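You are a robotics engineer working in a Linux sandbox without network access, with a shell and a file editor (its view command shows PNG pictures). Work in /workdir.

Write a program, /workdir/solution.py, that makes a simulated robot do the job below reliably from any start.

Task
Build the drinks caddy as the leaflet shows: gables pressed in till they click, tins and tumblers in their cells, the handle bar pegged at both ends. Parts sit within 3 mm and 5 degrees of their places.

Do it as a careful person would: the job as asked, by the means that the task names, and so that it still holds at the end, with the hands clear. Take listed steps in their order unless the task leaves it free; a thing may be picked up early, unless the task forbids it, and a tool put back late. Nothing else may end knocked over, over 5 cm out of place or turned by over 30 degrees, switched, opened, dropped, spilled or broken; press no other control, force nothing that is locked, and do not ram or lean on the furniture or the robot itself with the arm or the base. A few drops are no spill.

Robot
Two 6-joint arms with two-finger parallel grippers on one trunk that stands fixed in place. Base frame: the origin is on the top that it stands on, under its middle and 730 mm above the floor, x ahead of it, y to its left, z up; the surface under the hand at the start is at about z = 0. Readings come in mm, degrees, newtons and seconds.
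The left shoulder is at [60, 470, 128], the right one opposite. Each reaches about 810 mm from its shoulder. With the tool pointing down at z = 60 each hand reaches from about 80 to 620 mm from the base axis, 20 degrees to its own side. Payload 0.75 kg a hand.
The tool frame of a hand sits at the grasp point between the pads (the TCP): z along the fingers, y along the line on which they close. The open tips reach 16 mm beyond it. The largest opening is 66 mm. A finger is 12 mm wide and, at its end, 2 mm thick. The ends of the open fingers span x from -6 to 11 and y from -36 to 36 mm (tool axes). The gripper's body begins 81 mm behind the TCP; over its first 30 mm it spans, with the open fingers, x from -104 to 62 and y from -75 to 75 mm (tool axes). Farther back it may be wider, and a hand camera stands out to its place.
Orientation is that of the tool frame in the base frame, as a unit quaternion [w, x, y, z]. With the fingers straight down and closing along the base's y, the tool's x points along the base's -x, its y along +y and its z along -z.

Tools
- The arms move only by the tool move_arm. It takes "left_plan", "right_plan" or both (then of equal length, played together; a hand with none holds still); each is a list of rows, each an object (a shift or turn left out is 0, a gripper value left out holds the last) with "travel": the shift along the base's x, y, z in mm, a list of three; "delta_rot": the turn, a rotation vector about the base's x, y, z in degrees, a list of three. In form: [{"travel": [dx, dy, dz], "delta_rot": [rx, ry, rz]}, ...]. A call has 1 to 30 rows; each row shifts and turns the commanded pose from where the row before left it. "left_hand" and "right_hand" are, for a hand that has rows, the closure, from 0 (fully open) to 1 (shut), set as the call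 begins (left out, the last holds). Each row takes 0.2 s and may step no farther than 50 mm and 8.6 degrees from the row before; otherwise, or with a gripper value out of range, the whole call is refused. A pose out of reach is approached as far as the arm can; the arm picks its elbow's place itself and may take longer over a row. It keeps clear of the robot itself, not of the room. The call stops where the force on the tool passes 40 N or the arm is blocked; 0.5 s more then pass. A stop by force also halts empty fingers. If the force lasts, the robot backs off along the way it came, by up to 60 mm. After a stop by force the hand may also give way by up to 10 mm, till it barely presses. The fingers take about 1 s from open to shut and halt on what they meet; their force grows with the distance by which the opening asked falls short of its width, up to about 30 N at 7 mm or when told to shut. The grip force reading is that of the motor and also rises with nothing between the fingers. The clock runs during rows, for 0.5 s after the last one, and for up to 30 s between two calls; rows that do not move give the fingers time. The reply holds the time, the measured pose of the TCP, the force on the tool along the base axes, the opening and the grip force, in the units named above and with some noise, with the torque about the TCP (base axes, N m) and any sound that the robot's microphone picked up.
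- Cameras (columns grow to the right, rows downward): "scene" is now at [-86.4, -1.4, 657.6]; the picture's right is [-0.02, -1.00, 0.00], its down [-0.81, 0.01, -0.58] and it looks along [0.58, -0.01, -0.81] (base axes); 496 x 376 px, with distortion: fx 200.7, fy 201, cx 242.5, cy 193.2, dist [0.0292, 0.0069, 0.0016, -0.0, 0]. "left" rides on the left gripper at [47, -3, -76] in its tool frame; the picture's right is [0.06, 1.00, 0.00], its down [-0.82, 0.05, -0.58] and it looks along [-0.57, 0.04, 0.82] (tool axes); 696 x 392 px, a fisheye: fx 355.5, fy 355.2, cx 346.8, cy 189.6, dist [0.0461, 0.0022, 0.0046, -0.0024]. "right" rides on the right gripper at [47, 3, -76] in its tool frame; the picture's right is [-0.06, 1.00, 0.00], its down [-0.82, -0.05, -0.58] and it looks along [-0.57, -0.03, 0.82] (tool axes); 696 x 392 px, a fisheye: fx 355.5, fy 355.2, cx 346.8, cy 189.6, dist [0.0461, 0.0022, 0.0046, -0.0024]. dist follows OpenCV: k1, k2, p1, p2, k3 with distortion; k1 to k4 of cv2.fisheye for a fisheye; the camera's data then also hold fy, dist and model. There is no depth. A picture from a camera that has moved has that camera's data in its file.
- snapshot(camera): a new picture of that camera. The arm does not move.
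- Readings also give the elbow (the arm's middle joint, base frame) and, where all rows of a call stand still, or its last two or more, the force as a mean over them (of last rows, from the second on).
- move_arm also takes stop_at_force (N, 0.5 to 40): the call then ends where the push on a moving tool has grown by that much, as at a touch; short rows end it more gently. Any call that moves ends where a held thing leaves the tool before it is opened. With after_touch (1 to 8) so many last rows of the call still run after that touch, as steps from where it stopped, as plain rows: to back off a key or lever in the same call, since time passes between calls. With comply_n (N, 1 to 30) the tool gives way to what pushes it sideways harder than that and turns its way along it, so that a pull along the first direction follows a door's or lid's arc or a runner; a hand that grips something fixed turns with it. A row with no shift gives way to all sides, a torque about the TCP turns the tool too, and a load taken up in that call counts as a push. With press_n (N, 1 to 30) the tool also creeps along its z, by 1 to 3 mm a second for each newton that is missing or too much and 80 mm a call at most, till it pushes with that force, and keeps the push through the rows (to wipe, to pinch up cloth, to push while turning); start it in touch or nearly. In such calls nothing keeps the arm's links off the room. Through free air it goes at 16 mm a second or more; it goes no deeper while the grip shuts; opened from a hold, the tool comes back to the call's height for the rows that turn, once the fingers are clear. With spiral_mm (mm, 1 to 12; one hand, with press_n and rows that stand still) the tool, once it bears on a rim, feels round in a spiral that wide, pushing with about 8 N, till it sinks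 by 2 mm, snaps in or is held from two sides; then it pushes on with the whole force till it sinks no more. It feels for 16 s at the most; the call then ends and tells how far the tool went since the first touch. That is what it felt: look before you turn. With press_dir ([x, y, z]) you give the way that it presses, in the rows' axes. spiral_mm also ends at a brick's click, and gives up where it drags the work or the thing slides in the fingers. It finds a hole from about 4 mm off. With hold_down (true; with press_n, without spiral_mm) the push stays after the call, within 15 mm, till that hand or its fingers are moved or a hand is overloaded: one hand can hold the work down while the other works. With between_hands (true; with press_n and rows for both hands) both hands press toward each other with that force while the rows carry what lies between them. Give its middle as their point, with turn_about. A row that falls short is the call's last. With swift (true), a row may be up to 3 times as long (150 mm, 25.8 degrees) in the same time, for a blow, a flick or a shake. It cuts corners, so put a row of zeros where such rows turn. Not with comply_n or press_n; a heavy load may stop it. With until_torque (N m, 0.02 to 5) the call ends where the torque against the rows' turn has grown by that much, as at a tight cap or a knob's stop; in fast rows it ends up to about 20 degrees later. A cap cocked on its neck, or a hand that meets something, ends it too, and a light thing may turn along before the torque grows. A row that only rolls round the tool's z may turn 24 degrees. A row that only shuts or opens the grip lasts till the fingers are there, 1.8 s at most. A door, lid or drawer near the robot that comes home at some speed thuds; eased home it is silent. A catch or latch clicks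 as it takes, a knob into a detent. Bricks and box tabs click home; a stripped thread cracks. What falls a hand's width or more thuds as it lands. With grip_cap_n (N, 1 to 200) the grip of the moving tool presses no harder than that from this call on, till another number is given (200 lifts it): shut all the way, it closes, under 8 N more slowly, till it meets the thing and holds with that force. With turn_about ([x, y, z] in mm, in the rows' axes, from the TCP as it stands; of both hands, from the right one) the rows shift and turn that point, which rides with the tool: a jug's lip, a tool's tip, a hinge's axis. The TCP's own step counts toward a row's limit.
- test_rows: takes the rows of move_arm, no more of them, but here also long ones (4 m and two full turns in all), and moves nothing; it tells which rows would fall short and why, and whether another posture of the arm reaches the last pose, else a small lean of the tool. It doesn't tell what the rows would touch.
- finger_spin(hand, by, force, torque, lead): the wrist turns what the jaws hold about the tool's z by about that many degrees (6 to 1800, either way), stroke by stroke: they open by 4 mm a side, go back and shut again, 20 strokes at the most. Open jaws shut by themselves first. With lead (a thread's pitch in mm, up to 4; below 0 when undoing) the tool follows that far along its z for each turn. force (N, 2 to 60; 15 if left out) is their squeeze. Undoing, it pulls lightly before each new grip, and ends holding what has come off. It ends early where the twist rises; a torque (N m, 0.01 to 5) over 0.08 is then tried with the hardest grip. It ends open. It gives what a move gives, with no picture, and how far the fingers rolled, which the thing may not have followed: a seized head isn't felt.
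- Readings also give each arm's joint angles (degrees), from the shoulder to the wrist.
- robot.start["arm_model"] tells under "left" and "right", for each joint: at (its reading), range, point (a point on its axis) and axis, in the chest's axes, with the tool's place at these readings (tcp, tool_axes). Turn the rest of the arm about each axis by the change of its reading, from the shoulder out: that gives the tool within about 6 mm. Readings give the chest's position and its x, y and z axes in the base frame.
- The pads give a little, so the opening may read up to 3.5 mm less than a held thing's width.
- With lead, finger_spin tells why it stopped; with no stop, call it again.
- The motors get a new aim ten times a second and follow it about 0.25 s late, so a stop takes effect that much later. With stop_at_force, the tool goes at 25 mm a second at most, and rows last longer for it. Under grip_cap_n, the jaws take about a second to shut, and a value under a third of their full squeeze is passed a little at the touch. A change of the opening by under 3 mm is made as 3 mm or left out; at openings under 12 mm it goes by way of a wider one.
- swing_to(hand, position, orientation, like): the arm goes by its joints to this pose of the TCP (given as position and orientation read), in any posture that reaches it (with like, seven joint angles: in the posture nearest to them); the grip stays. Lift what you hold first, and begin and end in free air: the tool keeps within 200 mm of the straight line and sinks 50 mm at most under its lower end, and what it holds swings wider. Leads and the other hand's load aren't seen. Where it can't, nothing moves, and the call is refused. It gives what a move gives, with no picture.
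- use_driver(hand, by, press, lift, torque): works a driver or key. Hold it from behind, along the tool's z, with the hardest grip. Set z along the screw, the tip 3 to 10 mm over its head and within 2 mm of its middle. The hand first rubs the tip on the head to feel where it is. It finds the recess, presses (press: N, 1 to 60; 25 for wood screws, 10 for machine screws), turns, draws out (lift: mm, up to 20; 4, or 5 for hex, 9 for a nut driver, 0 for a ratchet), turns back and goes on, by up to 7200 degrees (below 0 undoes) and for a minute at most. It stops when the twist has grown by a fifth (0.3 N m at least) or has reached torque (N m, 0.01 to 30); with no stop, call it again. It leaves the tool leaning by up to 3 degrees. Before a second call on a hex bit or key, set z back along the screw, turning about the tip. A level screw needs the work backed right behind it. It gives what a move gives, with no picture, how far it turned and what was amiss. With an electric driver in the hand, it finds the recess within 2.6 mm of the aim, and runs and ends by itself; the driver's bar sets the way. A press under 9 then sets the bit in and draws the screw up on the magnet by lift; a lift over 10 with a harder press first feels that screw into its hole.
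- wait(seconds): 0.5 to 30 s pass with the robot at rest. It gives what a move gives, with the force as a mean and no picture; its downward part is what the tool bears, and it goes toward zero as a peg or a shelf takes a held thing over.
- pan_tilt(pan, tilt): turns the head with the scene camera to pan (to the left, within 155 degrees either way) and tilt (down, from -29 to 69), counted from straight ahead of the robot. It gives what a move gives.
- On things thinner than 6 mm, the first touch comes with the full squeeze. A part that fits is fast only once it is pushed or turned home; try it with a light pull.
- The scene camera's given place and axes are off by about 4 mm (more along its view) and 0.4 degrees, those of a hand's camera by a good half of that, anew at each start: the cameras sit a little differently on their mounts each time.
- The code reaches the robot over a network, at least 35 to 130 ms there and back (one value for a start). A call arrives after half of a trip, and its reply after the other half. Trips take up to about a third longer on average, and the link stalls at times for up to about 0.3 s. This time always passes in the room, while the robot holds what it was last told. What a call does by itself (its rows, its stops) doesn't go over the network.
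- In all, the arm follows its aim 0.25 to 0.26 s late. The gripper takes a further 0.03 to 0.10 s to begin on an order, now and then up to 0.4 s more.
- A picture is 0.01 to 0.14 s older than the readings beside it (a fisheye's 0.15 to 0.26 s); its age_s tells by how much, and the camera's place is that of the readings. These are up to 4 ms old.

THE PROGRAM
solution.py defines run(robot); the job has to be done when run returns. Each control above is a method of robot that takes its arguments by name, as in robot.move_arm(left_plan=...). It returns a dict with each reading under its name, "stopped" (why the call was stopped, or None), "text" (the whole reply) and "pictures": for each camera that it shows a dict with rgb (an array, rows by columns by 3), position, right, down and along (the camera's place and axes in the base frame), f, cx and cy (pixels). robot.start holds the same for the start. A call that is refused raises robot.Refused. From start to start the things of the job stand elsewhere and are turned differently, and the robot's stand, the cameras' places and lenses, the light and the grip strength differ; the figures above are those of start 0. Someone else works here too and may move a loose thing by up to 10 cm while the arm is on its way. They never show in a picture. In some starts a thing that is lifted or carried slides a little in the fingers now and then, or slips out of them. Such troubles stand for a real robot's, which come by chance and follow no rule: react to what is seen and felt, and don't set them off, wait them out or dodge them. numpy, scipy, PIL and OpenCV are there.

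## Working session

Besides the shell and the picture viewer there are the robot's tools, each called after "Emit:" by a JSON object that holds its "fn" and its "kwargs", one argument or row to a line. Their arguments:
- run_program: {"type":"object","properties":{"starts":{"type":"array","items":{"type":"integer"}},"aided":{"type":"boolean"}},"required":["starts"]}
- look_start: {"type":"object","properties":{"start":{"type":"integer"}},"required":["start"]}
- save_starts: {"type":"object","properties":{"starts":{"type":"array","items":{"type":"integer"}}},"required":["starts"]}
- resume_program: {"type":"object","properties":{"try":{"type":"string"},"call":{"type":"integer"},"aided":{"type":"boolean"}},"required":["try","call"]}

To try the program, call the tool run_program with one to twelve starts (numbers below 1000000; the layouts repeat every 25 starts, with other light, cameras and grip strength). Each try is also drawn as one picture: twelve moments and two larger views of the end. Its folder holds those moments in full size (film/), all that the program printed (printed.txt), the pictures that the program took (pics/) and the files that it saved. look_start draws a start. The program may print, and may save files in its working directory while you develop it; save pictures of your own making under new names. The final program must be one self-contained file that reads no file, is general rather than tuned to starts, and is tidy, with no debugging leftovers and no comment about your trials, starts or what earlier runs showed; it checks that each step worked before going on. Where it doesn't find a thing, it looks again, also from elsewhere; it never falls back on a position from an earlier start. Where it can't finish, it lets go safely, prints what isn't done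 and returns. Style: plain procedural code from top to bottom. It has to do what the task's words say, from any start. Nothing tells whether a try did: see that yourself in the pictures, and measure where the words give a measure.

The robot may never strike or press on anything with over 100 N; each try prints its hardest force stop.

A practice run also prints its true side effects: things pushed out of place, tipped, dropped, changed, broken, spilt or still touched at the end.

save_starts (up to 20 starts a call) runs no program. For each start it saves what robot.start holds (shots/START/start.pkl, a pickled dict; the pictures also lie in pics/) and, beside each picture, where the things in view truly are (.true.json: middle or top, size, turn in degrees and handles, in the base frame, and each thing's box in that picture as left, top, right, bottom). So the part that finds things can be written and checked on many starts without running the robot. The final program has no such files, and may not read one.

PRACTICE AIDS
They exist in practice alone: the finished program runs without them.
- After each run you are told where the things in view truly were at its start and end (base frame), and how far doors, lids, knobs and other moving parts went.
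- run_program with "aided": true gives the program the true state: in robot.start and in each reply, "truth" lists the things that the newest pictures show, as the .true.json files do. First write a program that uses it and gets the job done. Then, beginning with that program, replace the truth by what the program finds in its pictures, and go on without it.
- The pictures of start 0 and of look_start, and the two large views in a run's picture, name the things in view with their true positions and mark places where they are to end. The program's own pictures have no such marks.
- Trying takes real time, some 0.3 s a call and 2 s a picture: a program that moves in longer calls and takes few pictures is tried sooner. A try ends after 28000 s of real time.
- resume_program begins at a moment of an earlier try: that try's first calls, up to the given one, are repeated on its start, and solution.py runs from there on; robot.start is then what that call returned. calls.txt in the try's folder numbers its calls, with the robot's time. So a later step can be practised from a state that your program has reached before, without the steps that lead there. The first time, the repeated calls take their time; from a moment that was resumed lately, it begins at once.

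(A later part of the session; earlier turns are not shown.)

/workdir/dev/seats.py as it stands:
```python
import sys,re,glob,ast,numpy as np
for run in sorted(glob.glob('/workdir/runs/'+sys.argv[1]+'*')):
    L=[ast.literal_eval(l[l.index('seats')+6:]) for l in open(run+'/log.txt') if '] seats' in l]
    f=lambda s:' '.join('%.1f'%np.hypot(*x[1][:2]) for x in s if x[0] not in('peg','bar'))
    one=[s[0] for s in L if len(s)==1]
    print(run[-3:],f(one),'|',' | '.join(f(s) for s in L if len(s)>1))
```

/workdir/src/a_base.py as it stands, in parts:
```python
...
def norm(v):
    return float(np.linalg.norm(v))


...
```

Emit:
{"fn": "run_program", "kwargs": {
  "starts": [170,171,172,173,174,175,176,177,178,179],
  "aided": true
}}

```text
start 170: the program ran to its end; ended at 1296 s after 668 calls; force stops 0; side effects: none; picture: runs/052_start170/film.png
truly, at the start (base frame, mm): caddy floor middle [222.0, 67.0, 6.0], turned 96.0 degrees; divider middle [284.0, 294.0, 41.0], turned -74.0 degrees; side rail middle [131.0, -277.0, 35.0], turned -58.0 degrees; handle peg middle [330.0, -129.0, 26.0], turned -30.0 degrees; divider middle [297.0, 251.0, 41.0], turned -74.0 degrees; side rail middle [169.0, -254.0, 35.0], turned -58.0 degrees; handle peg middle [266.0, -229.0, 40.0], turned 122.0 degrees; middle rail middle [208.0, -230.0, 35.0], turned -58.0 degrees; handle bar middle [475.0, 58.0, 8.0], turned 82.0 degrees; orange powder tin middle [481.0, 369.0, 44.0], turned -72.0 degrees; steel tumbler middle [382.0, 12.0, 42.0], turned 2.0 degrees; lemon powder tin middle [374.0, 99.0, 44.0], turned 79.0 degrees; steel tumbler middle [457.0, -182.0, 42.0], turned -153.0 degrees; berry powder tin middle [349.0, 516.0, 44.0], turned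 -12.0 degrees; steel tumbler middle [525.0, -297.0, 42.0], turned 165.0 degrees; gable middle [259.0, 381.0, 89.0], turned -74.0 degrees
truly, at the end (base frame, mm): caddy floor middle [222.0, 67.0, 6.0], turned 96.0 degrees; divider middle [219.0, 100.0, 32.0], turned -84.0 degrees; side rail middle [288.0, 74.0, 37.0], turned 96.0 degrees; handle peg middle [211.0, 177.0, 148.0], turned -2.0 degrees; divider middle [225.0, 34.0, 32.0], turned 96.0 degrees; side rail middle [157.0, 61.0, 37.0], turned 96.0 degrees; handle peg middle [233.0, -44.0, 148.0], turned 76.0 degrees; middle rail middle [222.0, 68.0, 37.0], turned -84.0 degrees; handle bar middle [222.0, 66.0, 140.0], turned 96.0 degrees; orange powder tin middle [249.0, 137.0, 56.0], turned 134.0 degrees; steel tumbler middle [183.0, 130.0, 54.0], turned 104.0 degrees; lemon powder tin middle [256.0, 70.0, 56.0], turned -36.0 degrees; steel tumbler middle [196.0, -2.0, 54.0], turned 91.0 degrees; berry powder tin middle [260.0, 3.0, 56.0], turned -30.0 degrees; steel tumbler middle [190.0, 63.0, 54.0], turned -151.0 degrees; gable middle [232.0, -32.0, 80.0], turned 96.0 degrees
BUILT

start 171: the program ran to its end; ended at 1219 s after 599 calls; force stops 0; side effects: none; picture: runs/052_start171/film.png
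truly, at the start (base frame, mm): caddy floor middle [247.0, -10.0, 6.0], turned -97.0 degrees; divider middle [223.0, 266.0, 41.0], turned -65.0 degrees; side rail middle [208.0, -291.0, 35.0], turned -84.0 degrees; handle peg middle [359.0, -215.0, 13.0], turned 86.0 degrees; divider middle [242.0, 225.0, 41.0], turned -65.0 degrees; side rail middle [253.0, -286.0, 35.0], turned -84.0 degrees; handle peg middle [327.0, -255.0, 40.0], turned -146.0 degrees; middle rail middle [297.0, -281.0, 35.0], turned -84.0 degrees; handle bar middle [470.0, 11.0, 8.0], turned -106.0 degrees; orange powder tin middle [586.0, 264.0, 44.0], turned 124.0 degrees; steel tumbler middle [467.0, -201.0, 42.0], turned 120.0 degrees; lemon powder tin middle [380.0, 178.0, 44.0], turned -95.0 degrees; steel tumbler middle [439.0, -311.0, 42.0], turned -75.0 degrees; berry powder tin middle [459.0, 306.0, 44.0], turned -162.0 degrees; steel tumbler middle [546.0, -328.0, 42.0], turned -110.0 degrees; gable middle [185.0, 347.0, 89.0], turned -65.0 degrees
truly, at the end (base frame, mm): caddy floor middle [237.0, -19.0, 6.0], turned -129.0 degrees; divider middle [216.0, -44.0, 32.0], turned 51.0 degrees; side rail middle [185.0, 23.0, 37.0], turned -129.0 degrees; handle peg middle [359.0, -215.0, 13.0], turned 86.0 degrees; divider middle [257.0, 7.0, 32.0], turned 51.0 degrees; side rail middle [288.0, -60.0, 37.0], turned -129.0 degrees; handle peg middle [327.0, -255.0, 40.0], turned -146.0 degrees; middle rail middle [236.0, -18.0, 37.0], turned 51.0 degrees; handle bar middle [470.0, 11.0, 8.0], turned -106.0 degrees; orange powder tin middle [170.0, -50.0, 56.0], turned 25.0 degrees; steel tumbler middle [220.0, -89.0, 54.0], turned -130.0 degrees; lemon powder tin middle [210.0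, 2.0, 56.0], turned 145.0 degrees; steel tumbler middle [263.0, -38.0, 54.0], turned -44.0 degrees; berry powder tin middle [252.0, 53.0, 56.0], turned -169.0 degrees; steel tumbler middle [546.0, -267.0, 24.0], turned -161.0 degrees; gable middle [299.0, 59.0, 80.0], turned 51.0 degrees
Trying again: the middle rail has slid in the fingers.
Trying again: the left arm was stopped on its way.
Trying again: the tumbler slipped out of the fingers.
Trying again: no arm can get at the tumbler.
Trying again: no arm can get at the tumbler.
Trying again: no arm can get at the tumbler.
FAILED Trouble('no arm can get at the tumbler')

start 172: the program ran to its end; ended at 1568 s after 842 calls; force stops 0; side effects: none; picture: runs/052_start172/film.png
truly, at the start (base frame, mm): caddy floor middle [284.0, -22.0, 6.0], turned -83.0 degrees; divider middle [258.0, 196.0, 41.0], turned -79.0 degrees; side rail middle [170.0, -290.0, 35.0], turned -80.0 degrees; handle peg middle [303.0, -236.0, 40.0], turned 100.0 degrees; divider middle [266.0, 152.0, 41.0], turned -79.0 degrees; side rail middle [215.0, -282.0, 35.0], turned -80.0 degrees; handle peg middle [287.0, -312.0, 33.0], turned 83.0 degrees; middle rail middle [257.0, -275.0, 35.0], turned -80.0 degrees; handle bar middle [423.0, 15.0, 8.0], turned -94.0 degrees; orange powder tin middle [446.0, 272.0, 44.0], turned -180.0 degrees; steel tumbler middle [398.0, -235.0, 42.0], turned 77.0 degrees; lemon powder tin middle [481.0, 114.0, 44.0], turned -1.0 degrees; steel tumbler middle [559.0, -337.0, 42.0], turned -177.0 degrees; berry powder tin middle [456.0, 361.0, 44.0], turned 10.0 degrees; steel tumbler middle [408.0, -399.0, 42.0], turned -15.0 degrees; gable middle [240.0, 285.0, 89.0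], turned -79.0 degrees
truly, at the end (base frame, mm): caddy floor middle [256.0, -19.0, 6.0], turned -138.0 degrees; divider middle [231.0, -41.0, 32.0], turned -138.0 degrees; side rail middle [300.0, -68.0, 37.0], turned -138.0 degrees; handle peg middle [173.0, -93.0, 148.0], turned 19.0 degrees; divider middle [280.0, 3.0, 32.0], turned -138.0 degrees; side rail middle [212.0, 31.0, 37.0], turned 42.0 degrees; handle peg middle [338.0, 57.0, 148.0], turned -153.0 degrees; middle rail middle [255.0, -19.0, 37.0], turned -138.0 degrees; handle bar middle [256.0, -18.0, 140.0], turned -138.0 degrees; orange powder tin middle [185.0, -39.0, 56.0], turned 156.0 degrees; steel tumbler middle [229.0, -87.0, 54.0], turned 170.0 degrees; lemon powder tin middle [234.0, 6.0, 56.0], turned -119.0 degrees; steel tumbler middle [327.0, 2.0, 54.0], turned -163.0 degrees; berry powder tin middle [283.0, 51.0, 56.0], turned -17.0 degrees; steel tumbler middle [278.0, -42.0, 54.0], turned 11.0 degrees; gable middle [182.0, -86.0, 80.0], turned 42.0 degrees
Trying again: the fingers did not get the lemon tin.
Trying again: the lemon tin is gone from its place.
Trying again: the berry tin is off its place.
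Trying again: the berry tin does not go home.
Trying again: the tumbler is off its place.
Trying again: the peg is not where it was.
Trying again: the peg is gone from its place.
BUILT

start 173: the program ran to its end; ended at 1441 s after 781 calls; force stops 0; side effects: none; picture: runs/052_start173/film.png
truly, at the start (base frame, mm): caddy floor middle [271.0, 31.0, 6.0], turned -74.0 degrees; divider middle [247.0, 264.0, 41.0], turned -91.0 degrees; side rail middle [141.0, -240.0, 35.0], turned -106.0 degrees; handle peg middle [303.0, -262.0, 26.0], turned 71.0 degrees; divider middle [246.0, 219.0, 41.0], turned -91.0 degrees; side rail middle [185.0, -252.0, 35.0], turned -106.0 degrees; handle peg middle [389.0, -280.0, 26.0], turned -70.0 degrees; middle rail middle [228.0, -264.0, 35.0], turned -106.0 degrees; handle bar middle [453.0, 49.0, 8.0], turned -80.0 degrees; orange powder tin middle [446.0, 318.0, 44.0], turned -99.0 degrees; steel tumbler middle [397.0, -208.0, 42.0], turned 177.0 degrees; lemon powder tin middle [391.0, 231.0, 44.0], turned 82.0 degrees; steel tumbler middle [524.0, -237.0, 42.0], turned 59.0 degrees; berry powder tin middle [498.0, 420.0, 44.0], turned 37.0 degrees; steel tumbler middle [478.0, -347.0, 42.0], turned 84.0 degrees; gable middle [249.0, 354.0, 89.0], turned -91.0 degrees
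truly, at the end (base frame, mm): caddy floor middle [222.0, 18.0, 6.0], turned -119.0 degrees; divider middle [206.0, -11.0, 32.0], turned -119.0 degrees; side rail middle [163.0, 50.0, 37.0], turned -119.0 degrees; handle peg middle [167.0, -81.0, 148.0], turned 145.0 degrees; divider middle [237.0, 47.0, 32.0], turned 61.0 degrees; side rail middle [279.0, -14.0, 37.0], turned -119.0 degrees; handle peg middle [275.0, 114.0, 148.0], turned 25.0 degrees; middle rail middle [222.0, 18.0, 37.0], turned -119.0 degrees; handle bar middle [221.0, 16.0, 140.0], turned -119.0 degrees; orange powder tin middle [160.0, -24.0, 56.0], turned -178.0 degrees; steel tumbler middle [219.0, -55.0, 54.0], turned -76.0 degrees; lemon powder tin middle [192.0, 33.0, 56.0], turned -60.0 degrees; steel tumbler middle [282.0, 60.0, 54.0], turned 90.0 degrees; berry powder tin middle [222.0, 92.0, 56.0], turned 123.0 degrees; steel tumbler middle [252.0, 2.0, 54.0], turned -120.0 degrees; gable middle [269.0, 105.0, 80.0], turned -119.0 degrees
Trying again: the orange tin is off its place.
Trying again: the berry tin is off its place.
Trying again: the tumbler is not where it was.
BUILT

start 174: the program ran to its end; ended at 1556 s after 803 calls; force stops 0; side effects: none; picture: runs/052_start174/film.png
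truly, at the start (base frame, mm): caddy floor middle [260.0, -1.0, 6.0], turned -10.0 degrees; divider middle [222.0, 212.0, 41.0], turned -81.0 degrees; side rail middle [215.0, -273.0, 35.0], turned -82.0 degrees; handle peg middle [349.0, -224.0, 40.0], turned 98.0 degrees; divider middle [229.0, 168.0, 41.0], turned -81.0 degrees; side rail middle [259.0, -267.0, 35.0], turned -82.0 degrees; handle peg middle [338.0, -277.0, 39.0], turned -162.0 degrees; middle rail middle [304.0, -261.0, 35.0], turned -82.0 degrees; handle bar middle [464.0, 14.0, 8.0], turned -90.0 degrees; orange powder tin middle [400.0, 288.0, 44.0], turned 114.0 degrees; steel tumbler middle [435.0, -201.0, 42.0], turned 71.0 degrees; lemon powder tin middle [385.0, 184.0, 44.0], turned 127.0 degrees; steel tumbler middle [469.0, -286.0, 42.0], turned 76.0 degrees; berry powder tin middle [501.0, 355.0, 44.0], turned -76.0 degrees; steel tumbler middle [552.0, -396.0, 42.0], turned -122.0 degrees; gable middle [207.0, 301.0, 89.0], turned -81.0 degrees
truly, at the end (base frame, mm): caddy floor middle [274.0, -2.0, 6.0], turned 66.0 degrees; divider middle [287.0, 28.0, 32.0], turned 66.0 degrees; side rail middle [213.0, 25.0, 37.0], turned -114.0 degrees; handle peg middle [318.0, 100.0, 148.0], turned 70.0 degrees; divider middle [260.0, -32.0, 32.0], turned 66.0 degrees; side rail middle [334.0, -29.0, 37.0], turned -114.0 degrees; handle peg middle [229.0, -104.0, 148.0], turned 139.0 degrees; middle rail middle [274.0, -2.0, 37.0], turned -114.0 degrees; handle bar middle [274.0, -2.0, 140.0], turned -114.0 degrees; orange powder tin middle [218.0, -50.0, 56.0], turned 7.0 degrees; steel tumbler middle [304.0, -15.0, 54.0], turned 88.0 degrees; lemon powder tin middle [244.0, 11.0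, 56.0], turned -79.0 degrees; steel tumbler middle [277.0, -75.0, 54.0], turned -158.0 degrees; berry powder tin middle [269.0, 71.0, 56.0], turned -77.0 degrees; steel tumbler middle [330.0, 44.0, 54.0], turned -94.0 degrees; gable middle [314.0, 89.0, 80.0], turned 66.0 degrees
Trying again: the berry tin is off its place.
Trying again: the tumbler is off its place.
Trying again: the berry tin is off its place.
BUILT

start 175: the program ran to its end; ended at 1731 s after 883 calls; force stops 0; side effects: none; picture: runs/052_start175/film.png
truly, at the start (base frame, mm): caddy floor middle [196.0, 36.0, 6.0], turned 177.0 degrees; divider middle [141.0, 242.0, 41.0], turned -99.0 degrees; side rail middle [155.0, -209.0, 35.0], turned -92.0 degrees; handle peg middle [270.0, -195.0, 18.0], turned -3.0 degrees; divider middle [134.0, 197.0, 41.0], turned -99.0 degrees; side rail middle [200.0, -210.0, 35.0], turned -92.0 degrees; handle peg middle [315.0, -269.0, 26.0], turned -180.0 degrees; middle rail middle [245.0, -211.0, 35.0], turned -92.0 degrees; handle bar middle [425.0, -28.0, 8.0], turned -117.0 degrees; orange powder tin middle [554.0, 280.0, 44.0], turned -34.0 degrees; steel tumbler middle [448.0, -196.0, 42.0], turned -24.0 degrees; lemon powder tin middle [416.0, 171.0, 44.0], turned -154.0 degrees; steel tumbler middle [453.0, -288.0, 42.0], turned 87.0 degrees; berry powder tin middle [313.0, 286.0, 44.0], turned -35.0 degrees; steel tumbler middle [357.0, -410.0, 42.0], turned 135.0 degrees; gable middle [156.0, 330.0, 89.0], turned -99.0 degrees
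truly, at the end (base frame, mm): caddy floor middle [254.0, 44.0, 6.0], turned -133.0 degrees; divider middle [277.0, 69.0, 32.0], turned 47.0 degrees; side rail middle [205.0, 90.0, 37.0], turned 47.0 degrees; handle peg middle [330.0, 125.0, 148.0], turned 59.0 degrees; divider middle [231.0, 20.0, 32.0], turned 47.0 degrees; side rail middle [302.0, -1.0, 37.0], turned -133.0 degrees; handle peg middle [178.0, -37.0, 148.0], turned 107.0 degrees; middle rail middle [254.0, 45.0, 37.0], turned -133.0 degrees; handle bar middle [254.0, 44.0, 140.0], turned -133.0 degrees; orange powder tin middle [186.0, 20.0, 56.0], turned -105.0 degrees; steel tumbler middle [324.0, 71.0, 54.0], turned 81.0 degrees; lemon powder tin middle [230.0, 66.0, 56.0], turned 178.0 degrees; steel tumbler middle [232.0, -25.0, 54.0], turned -55.0 degrees; berry powder tin middle [276.0, 116.0, 56.0], turned -156.0 degrees; steel tumbler middle [279.0, 22.0, 54.0], turned 117.0 degrees; gable middle [185.0, -28.0, 80.0], turned 46.0 degrees
Trying again: the tumbler is gone from its place.
Trying again: the orange tin is off its place.
Trying again: the tumbler is off its place.
Trying again: the tumbler is off its place.
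BUILT

start 176: the program ran to its end; ended at 1366 s after 743 calls; force stops 0; side effects: none; picture: runs/052_start176/film.png
truly, at the start (base frame, mm): caddy floor middle [256.0, 7.0, 6.0], turned -158.0 degrees; divider middle [228.0, 238.0, 41.0], turned -102.0 degrees; side rail middle [126.0, -258.0, 35.0], turned -92.0 degrees; handle peg middle [381.0, -292.0, 26.0], turned 34.0 degrees; divider middle [219.0, 194.0, 41.0], turned -102.0 degrees; side rail middle [171.0, -259.0, 35.0], turned -92.0 degrees; handle peg middle [265.0, -292.0, 40.0], turned 88.0 degrees; middle rail middle [216.0, -260.0, 35.0], turned -92.0 degrees; handle bar middle [452.0, -31.0, 8.0], turned -99.0 degrees; orange powder tin middle [462.0, 298.0, 44.0], turned 59.0 degrees; steel tumbler middle [401.0, -212.0, 42.0], turned 91.0 degrees; lemon powder tin middle [403.0, 210.0, 44.0], turned -41.0 degrees; steel tumbler middle [445.0, -287.0, 42.0], turned 0.0 degrees; berry powder tin middle [350.0, 415.0, 44.0], turned 18.0 degrees; steel tumbler middle [539.0, -355.0, 42.0], turned -4.0 degrees; gable middle [246.0, 326.0, 89.0], turned -102.0 degrees
truly, at the end (base frame, mm): caddy floor middle [258.0, 1.0, 6.0], turned -132.0 degrees; divider middle [280.0, 25.0, 32.0], turned 48.0 degrees; side rail middle [208.0, 46.0, 37.0], turned -132.0 degrees; handle peg middle [332.0, 83.0, 148.0], turned 107.0 degrees; divider middle [235.0, -24.0, 32.0], turned -132.0 degrees; side rail middle [306.0, -44.0, 37.0], turned -132.0 degrees; handle peg middle [183.0, -81.0, 148.0], turned -140.0 degrees; middle rail middle [258.0, 1.0, 37.0], turned -132.0 degrees; handle bar middle [258.0, 1.0, 140.0], turned -132.0 degrees; orange powder tin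 middle [189.0, -27.0, 56.0], turned 38.0 degrees; steel tumbler middle [326.0, 29.0, 54.0], turned 95.0 degrees; lemon powder tin middle [233.0, 23.0, 56.0], turned -47.0 degrees; steel tumbler middle [282.0, -21.0, 54.0], turned 33.0 degrees; berry powder tin middle [276.0, 72.0, 56.0], turned -138.0 degrees; steel tumbler middle [238.0, -70.0, 54.0], turned 129.0 degrees; gable middle [324.0, 74.0, 80.0], turned 48.0 degrees
Trying again: the tumbler is gone from its place.
Trying again: the tumbler is off its place.
Trying again: the tumbler is off its place.
BUILT

start 177: the program ran to its end; ended at 1541 s after 821 calls; force stops 0; side effects: none; picture: runs/052_start177/film.png
truly, at the start (base frame, mm): caddy floor middle [283.0, 25.0, 6.0], turned -92.0 degrees; divider middle [329.0, 314.0, 41.0], turned -96.0 degrees; side rail middle [202.0, -231.0, 35.0], turned -93.0 degrees; handle peg middle [372.0, -210.0, 26.0], turned -68.0 degrees; divider middle [325.0, 269.0, 41.0], turned -96.0 degrees; side rail middle [247.0, -233.0, 35.0], turned -93.0 degrees; handle peg middle [340.0, -268.0, 40.0], turned 87.0 degrees; middle rail middle [292.0, -236.0, 35.0], turned -93.0 degrees; handle bar middle [407.0, 47.0, 8.0], turned -89.0 degrees; orange powder tin middle [509.0, 313.0, 44.0], turned -83.0 degrees; steel tumbler middle [484.0, -56.0, 42.0], turned 22.0 degrees; lemon powder tin middle [469.0, 234.0, 44.0], turned -17.0 degrees; steel tumbler middle [429.0, -144.0, 42.0], turned 75.0 degrees; berry powder tin middle [544.0, 399.0, 44.0], turned 131.0 degrees; steel tumbler middle [566.0, -322.0, 42.0], turned 78.0 degrees; gable middle [338.0, 403.0, 89.0], turned -96.0 degrees
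truly, at the end (base frame, mm): caddy floor middle [217.0, 38.0, 6.0], turned -118.0 degrees; divider middle [201.0, 9.0, 32.0], turned -118.0 degrees; side rail middle [275.0, 7.0, 37.0], turned -118.0 degrees; handle peg middle [165.0, -60.0, 148.0], turned 46.0 degrees; divider middle [232.0, 67.0, 32.0], turned 62.0 degrees; side rail middle [158.0, 69.0, 37.0], turned 62.0 degrees; handle peg middle [268.0, 136.0, 148.0], turned 47.0 degrees; middle rail middle [216.0, 38.0, 37.0], turned -118.0 degrees; handle bar middle [217.0, 38.0, 140.0], turned -118.0 degrees; orange powder tin middle [155.0, -5.0, 56.0], turned -148.0 degrees; steel tumbler middle [275.0, 81.0, 54.0], turned 68.0 degrees; lemon powder tin middle [187.0, 55.0, 56.0], turned -61.0 degrees; steel tumbler middle [215.0, -35.0, 54.0], turned -95.0 degrees; berry powder tin middle [216.0, 111.0, 56.0], turned 128.0 degrees; steel tumbler middle [245.0, 22.0, 54.0], turned 146.0 degrees; gable middle [170.0, -50.0, 80.0], turned -118.0 degrees
Trying again: the gable has slid in the fingers.
Trying again: the orange tin is off its place.
Trying again: the berry tin is off its place.
Trying again: the orange tin is off its place.
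BUILT

start 178: the program ran to its end; ended at 1566 s after 816 calls; force stops 0; side effects: none; picture: runs/052_start178/film.png
truly, at the start (base frame, mm): caddy floor middle [261.0, 191.0, 6.0], turned -124.0 degrees; divider middle [307.0, 467.0, 41.0], turned -67.0 degrees; side rail middle [155.0, -90.0, 35.0], turned -79.0 degrees; handle peg middle [395.0, -49.0, 26.0], turned 154.0 degrees; divider middle [324.0, 426.0, 41.0], turned -67.0 degrees; side rail middle [199.0, -82.0, 35.0], turned -79.0 degrees; handle peg middle [310.0, -116.0, 40.0], turned -130.0 degrees; middle rail middle [243.0, -73.0, 35.0], turned -79.0 degrees; handle bar middle [457.0, 204.0, 8.0], turned 102.0 degrees; orange powder tin middle [476.0, 465.0, 44.0], turned 164.0 degrees; steel tumbler middle [487.0, 22.0, 42.0], turned 85.0 degrees; lemon powder tin middle [487.0, 377.0, 44.0], turned -165.0 degrees; steel tumbler middle [413.0, -175.0, 42.0], turned 83.0 degrees; berry powder tin middle [472.0, 618.0, 44.0], turned 138.0 degrees; steel tumbler middle [619.0, -127.0, 42.0], turned -111.0 degrees; gable middle [272.0, 550.0, 89.0], turned -67.0 degrees
truly, at the end (base frame, mm): caddy floor middle [235.0, 146.0, 6.0], turned 171.0 degrees; divider middle [267.0, 141.0, 32.0], turned -9.0 degrees; side rail middle [224.0, 80.0, 37.0], turned -9.0 degrees; handle peg middle [126.0, 164.0, 148.0], turned -144.0 degrees; divider middle [202.0, 151.0, 32.0], turned 171.0 degrees; side rail middle [245.0, 211.0, 37.0], turned -9.0 degrees; handle peg middle [346.0, 127.0, 148.0], turned -103.0 degrees; middle rail middle [234.0, 145.0, 37.0], turned -9.0 degrees; handle bar middle [236.0, 145.0, 140.0], turned 171.0 degrees; orange powder tin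 middle [174.0, 190.0, 56.0], turned 66.0 degrees; steel tumbler middle [295.0, 102.0, 54.0], turned -161.0 degrees; lemon powder tin middle [241.0, 178.0, 56.0], turned -88.0 degrees; steel tumbler middle [229.0, 114.0, 54.0], turned 33.0 degrees; berry powder tin middle [306.0, 168.0, 56.0], turned 72.0 degrees; steel tumbler middle [164.0, 124.0, 54.0], turned -35.0 degrees; gable middle [333.0, 130.0, 80.0], turned -9.0 degrees
Trying again: the lemon tin is off its place.
Trying again: the berry tin is out of reach with this grip.
Trying again: the tumbler is gone from its place.
Trying again: a pose is out of the left arm's reach.
Trying again: the tumbler is off its place.
BUILT

start 179: the program ran to its end; ended at 1452 s after 758 calls; force stops 0; side effects: none; picture: runs/052_start179/film.png
truly, at the start (base frame, mm): caddy floor middle [259.0, 29.0, 6.0], turned 92.0 degrees; divider middle [233.0, 284.0, 41.0], turned -109.0 degrees; side rail middle [176.0, -250.0, 35.0], turned -69.0 degrees; handle peg middle [261.0, -150.0, 18.0], turned 9.0 degrees; divider middle [218.0, 241.0, 41.0], turned -109.0 degrees; side rail middle [217.0, -233.0, 35.0], turned -69.0 degrees; handle peg middle [289.0, -206.0, 40.0], turned 167.0 degrees; middle rail middle [259.0, -217.0, 35.0], turned -69.0 degrees; handle bar middle [415.0, 70.0, 8.0], turned -70.0 degrees; orange powder tin middle [401.0, 252.0, 44.0], turned 42.0 degrees; steel tumbler middle [423.0, -167.0, 42.0], turned -59.0 degrees; lemon powder tin middle [484.0, 267.0, 44.0], turned 179.0 degrees; steel tumbler middle [444.0, -256.0, 42.0], turned 145.0 degrees; berry powder tin middle [442.0, 484.0, 44.0], turned 121.0 degrees; steel tumbler middle [430.0, -388.0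, 42.0], turned 12.0 degrees; gable middle [262.0, 369.0, 89.0], turned -109.0 degrees
truly, at the end (base frame, mm): caddy floor middle [216.0, 45.0, 6.0], turned 71.0 degrees; divider middle [227.0, 76.0, 32.0], turned 71.0 degrees; side rail middle [154.0, 66.0, 37.0], turned -109.0 degrees; handle peg middle [254.0, 150.0, 148.0], turned -172.0 degrees; divider middle [205.0, 13.0, 32.0], turned 71.0 degrees; side rail middle [279.0, 22.0, 37.0], turned -109.0 degrees; handle peg middle [179.0, -60.0, 148.0], turned -153.0 degrees; middle rail middle [216.0, 44.0, 37.0], turned -109.0 degrees; handle bar middle [216.0, 45.0, 140.0], turned -109.0 degrees; orange powder tin middle [164.0, -7.0, 56.0], turned -62.0 degrees; steel tumbler middle [269.0, 96.0, 54.0], turned 48.0 degrees; lemon powder tin middle [185.0, 55.0, 56.0], turned 38.0 degrees; steel tumbler middle [248.0, 34.0, 54.0], turned -103.0 degrees; berry powder tin middle [207.0, 117.0, 56.0], turned -144.0 degrees; steel tumbler middle [226.0, -28.0, 54.0], turned 138.0 degrees; gable middle [184.0, -49.0, 80.0], turned -109.0 degrees
Trying again: the fingers met something on their way to the middle rail.
Trying again: the tumbler is off its place.
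Trying again: the peg is gone from its place.
BUILT
```

```bash
cd /workdir && cat > dev/release.py <<'E'
import re,glob,ast,sys,numpy as np
R=[]
for run in sorted(glob.glob('/workdir/runs/'+sys.argv[1]+'*')):
    L=[l for l in open(run+'/log.txt') if ' fit ' not in l]
    for i,l in enumerate(L):
        if ' release ' in l:
            p,tilt,y,F=[np.array(ast.literal_eval(x)) for x in re.findall(r'\[[^\[\]]*\]',l[l.index('release'):])]
            nxt=[x for x in L[i:i+8] if 'seats' in x]
            if len(nxt)<2: continue
            s=ast.literal_eval(nxt[0][nxt[0].index('seats')+6:]); t=nxt[1][nxt[1].index('seats')+6:].strip()
            if not t or not s[0][1]: continue
            t=np.array(ast.literal_eval(t)[0]); m=np.array(s[0][1][:2]); y=y/np.linalg.norm(y); B=np.array([y,[-y[1],y[0]]])
            R.append([s[0][0]=='tum',p[2],*(B@p[:2]),*(B@tilt),*(B@m),*(B@t),*(B@F[:2]),F[2]])
R=np.array(R,float); np.save('/tmp/R.npy',R); np.set_printoptions(precision=2,suppress=True,linewidth=150)
p,tilt,m,t,F=R[:,2:4],R[:,4:6],R[:,6:8],R[:,8:10],R[:,10:12]
rms=lambda x:np.sqrt((x**2).mean(0))
for name,k in (('all',R[:,0]>-1),('tin',R[:,0]==0),('tum',R[:,0]==1),('down',R[:,1]<1.5),('above',R[:,1]>=1.5)):
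    print(name,k.sum(),'held',rms(p[k]),'tilt',rms(tilt[k]),'meas',rms(m[k]),'true',rms(t[k]),'m-p',(m-p)[k].mean(0),rms((m-p)[k]),'t-p',(t-p)[k].mean(0),rms((t-p)[k]),'t-m',(t-m)[k].mean(0),rms((t-m)[k]))
for a in (0,1):
    A=np.c_[p[:,a],tilt[:,a],F[:,a],np.ones(len(R))]; y=(m+t)[:,a]/2; c=np.linalg.lstsq(A,y,rcond=None)[0]; print(a,c,rms(y),rms(y-A@c))
E
python dev/release.py 052; python dev/seats.py 052 | cut -c1-150
```

```text
all 79 held [0.62 0.71] tilt [0.28 0.47] meas [0.91 1.14] true [1.14 1.41] m-p [-0.01 -0.03] [0.76 0.88] t-p [ 0.09 -0.11] [0.95 1.19] t-m [ 0.1  -0.08] [0.55 0.75]
tin 40 held [0.62 0.74] tilt [0.26 0.54] meas [0.81 1.37] true [1.06 1.85] m-p [-0.17 -0.08] [0.81 0.98] t-p [-0.13 -0.57] [1.01 1.44] t-m [ 0.04 -0.49] [0.5  0.78]
tum 39 held [0.63 0.67] tilt [0.31 0.4 ] meas [0.99 0.83] true [1.2  0.72] m-p [0.16 0.02] [0.71 0.75] t-p [0.31 0.36] [0.89 0.86] t-m [0.15 0.34] [0.6  0.73]
down 71 held [0.59 0.67] tilt [0.28 0.49] meas [0.82 0.85] true [1.1  1.03] m-p [0.1  0.09] [0.65 0.74] t-p [0.21 0.07] [0.85 0.99] t-m [ 0.11 -0.02] [0.55 0.72]
above 8 held [0.85 1.  ] tilt [0.29 0.33] meas [1.45 2.51] true [1.43 3.21] m-p [-0.97 -1.11] [1.42 1.66] t-p [-1.03 -1.73] [1.6  2.31] t-m [-0.06 -0.63] [0.61 1.01]
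0 [ 0.94  0.74 -0.03  0.09] 0.9890392837419926 0.7798001196337955
1 [ 1.14  0.97  0.04 -0.03] 1.2242011206589876 0.8149414422690484
170 0.7 0.8 1.5 0.6 0.6 0.6 | 0.9 0.6 1.6 0.6 0.5 1.1 | 0.9 0.3 1.6 0.4 0.1 0.7
171 0.9 0.7 0.4 1.3 1.2 | 
172 0.6 0.4 2.2 0.3 1.5 1.2 0.4 1.0 0.5 | 0.4 0.6 0.8 2.2 0.5 2.2 | 0.3 0.8 0.9 1.1 0.1 1.3 | 0.1 0.4 0.6 0.9 1.1 1.0
173 2.0 1.0 1.1 2.1 1.6 1.3 1.1 0.6 | 0.9 0.4 1.3 1.1 0.9 0.6 | 0.8 0.2 1.0 0.3 1.0 1.1
174 1.1 0.6 4.4 1.4 0.7 2.6 1.4 1.3 1.2 | 1.6 0.4 2.2 0.8 0.4 1.2 | 1.3 0.5 0.8 0.6 1.4 0.9 | 1.7 0.5 0.8 1.1 0.9 1.3
175 1.4 1.0 1.3 1.0 1.5 1.0 1.4 1.4 1.5 0.9 | 1.7 1.2 0.5 1.3 2.5 0.8 | 0.9 1.4 0.5 0.4 2.4 1.0 | 0.9 1.3 0.5 0.3 2.8 1.2 | 1.5 1.2 0.6 0.6 2.0 1.5 | 
176 0.5 0.4 0.5 0.9 1.0 2.1 0.8 1.1 | 0.9 0.8 0.8 0.8 2.1 1.5 | 1.3 0.5 0.6 0.9 1.1 1.5 | 1.1 0.8 1.2 1.9 0.9 1.9
177 3.2 1.9 0.9 4.3 1.4 1.3 1.0 1.4 1.1 | 2.2 0.9 2.0 0.8 1.3 0.4 | 1.1 0.9 1.8 1.5 0.4 1.3 | 1.0 1.3 2.2 1.0 0.8 0.9
178 1.4 1.8 1.7 0.1 0.8 1.6 2.9 0.1 | 1.2 0.8 0.3 0.9 0.8 0.6 | 1.6 0.8 0.6 1.5 0.8 0.6
179 0.9 0.9 0.6 0.9 0.4 2.5 0.8 | 0.9 0.7 1.2 0.9 0.9 0.6 | 0.9 0.7 1.0 0.7 0.3 0.5
```

```bash
cd /workdir && grep -A1 "TROUBLE\|STOP" runs/052_start171/log.txt | grep -v "^--\|checkpoint" | sed -E 's/ +/ /g; s/\x27//g' | cut -c1-170; grep "patch" runs/052_start171/log.txt | tail -4 | cut -c1-140; ls runs/052_start171/cp* | tail -20 | tr '\n' ' ' | sed 's#runs/052_start171/##g'
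```

```text
[139 325] STOP stopped in row 10 (left hand): it sank and bears again, or is held from two sides; the commanded pose is now the measured one
[139 325] KEY the left tool went since the first touch [0.4, -2.0, -9.7]
[259 557] TROUBLE middle rail the middle rail has slid in the fingers [set_in, arrive]
[557 1070] STOP stopped in row 8 (right hand): the held thing left the tool; the commanded pose is now the measured one
[557 1070] TROUBLE tumbler the left arm was stopped on its way [set_in, arrive, reach, make_way]
[559 1080] TROUBLE tumbler the tumbler slipped out of the fingers [set_in, arrive, reach, travel]
[564 1091] TROUBLE tumbler no arm can get at the tumbler [pick_up]
[567 1104] TROUBLE tumbler no arm can get at the tumbler [pick_up]
[593 1177] TROUBLE tumbler no arm can get at the tumbler [pick_up]
[598 1201] TROUBLE tumbler no arm can get at the tumbler [pick_up]
[585 1149] patch [329.  -5.  25.] tumbler False
[589 1163] patch [272. -72.  25.] tumbler False
[593 1177] patch [202.  45.  25.] tumbler (array([264.,  42.,  23.]), array([ 0.75, -0.66,  0.06]))
[598 1201] patch [295.  14.  25.] tumbler (array([268.,  44.,  23.]), array([ 0.74, -0.67,  0.06]))
cp_149.pkl cp_189.pkl cp_239.pkl cp_259.pkl cp_281.pkl cp_316.pkl cp_351.pkl cp_394.pkl cp_431.pkl cp_474.pkl cp_511.pkl cp_54.pkl cp_546.pkl cp_557.pkl cp_559.pkl cp_564.pkl cp_567.pkl cp_593.pkl cp_598.pkl cp_92.pkl 
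```

```bash
cd /workdir && ls && wc -l src/*.py && cp -r src bak/src_ctx15_start && ls runs | tail -12
```

```text
bak
dev
lf
lg
pg
pics
runs
shots
solution.py
src
start0
tab.py
tl
tr
v
   169 src/a_base.py
   168 src/b_shapes.py
   413 src/c_vision.py
   377 src/d_motion.py
   195 src/e_looking.py
   113 src/f_finding.py
   489 src/g_planning.py
   428 src/h_measuring.py
   316 src/i_handling.py
   213 src/k_job.py
  2881 total
051_start168
051_start169
052_start170
052_start171
052_start172
052_start173
052_start174
052_start175
052_start176
052_start177
052_start178
052_start179
```

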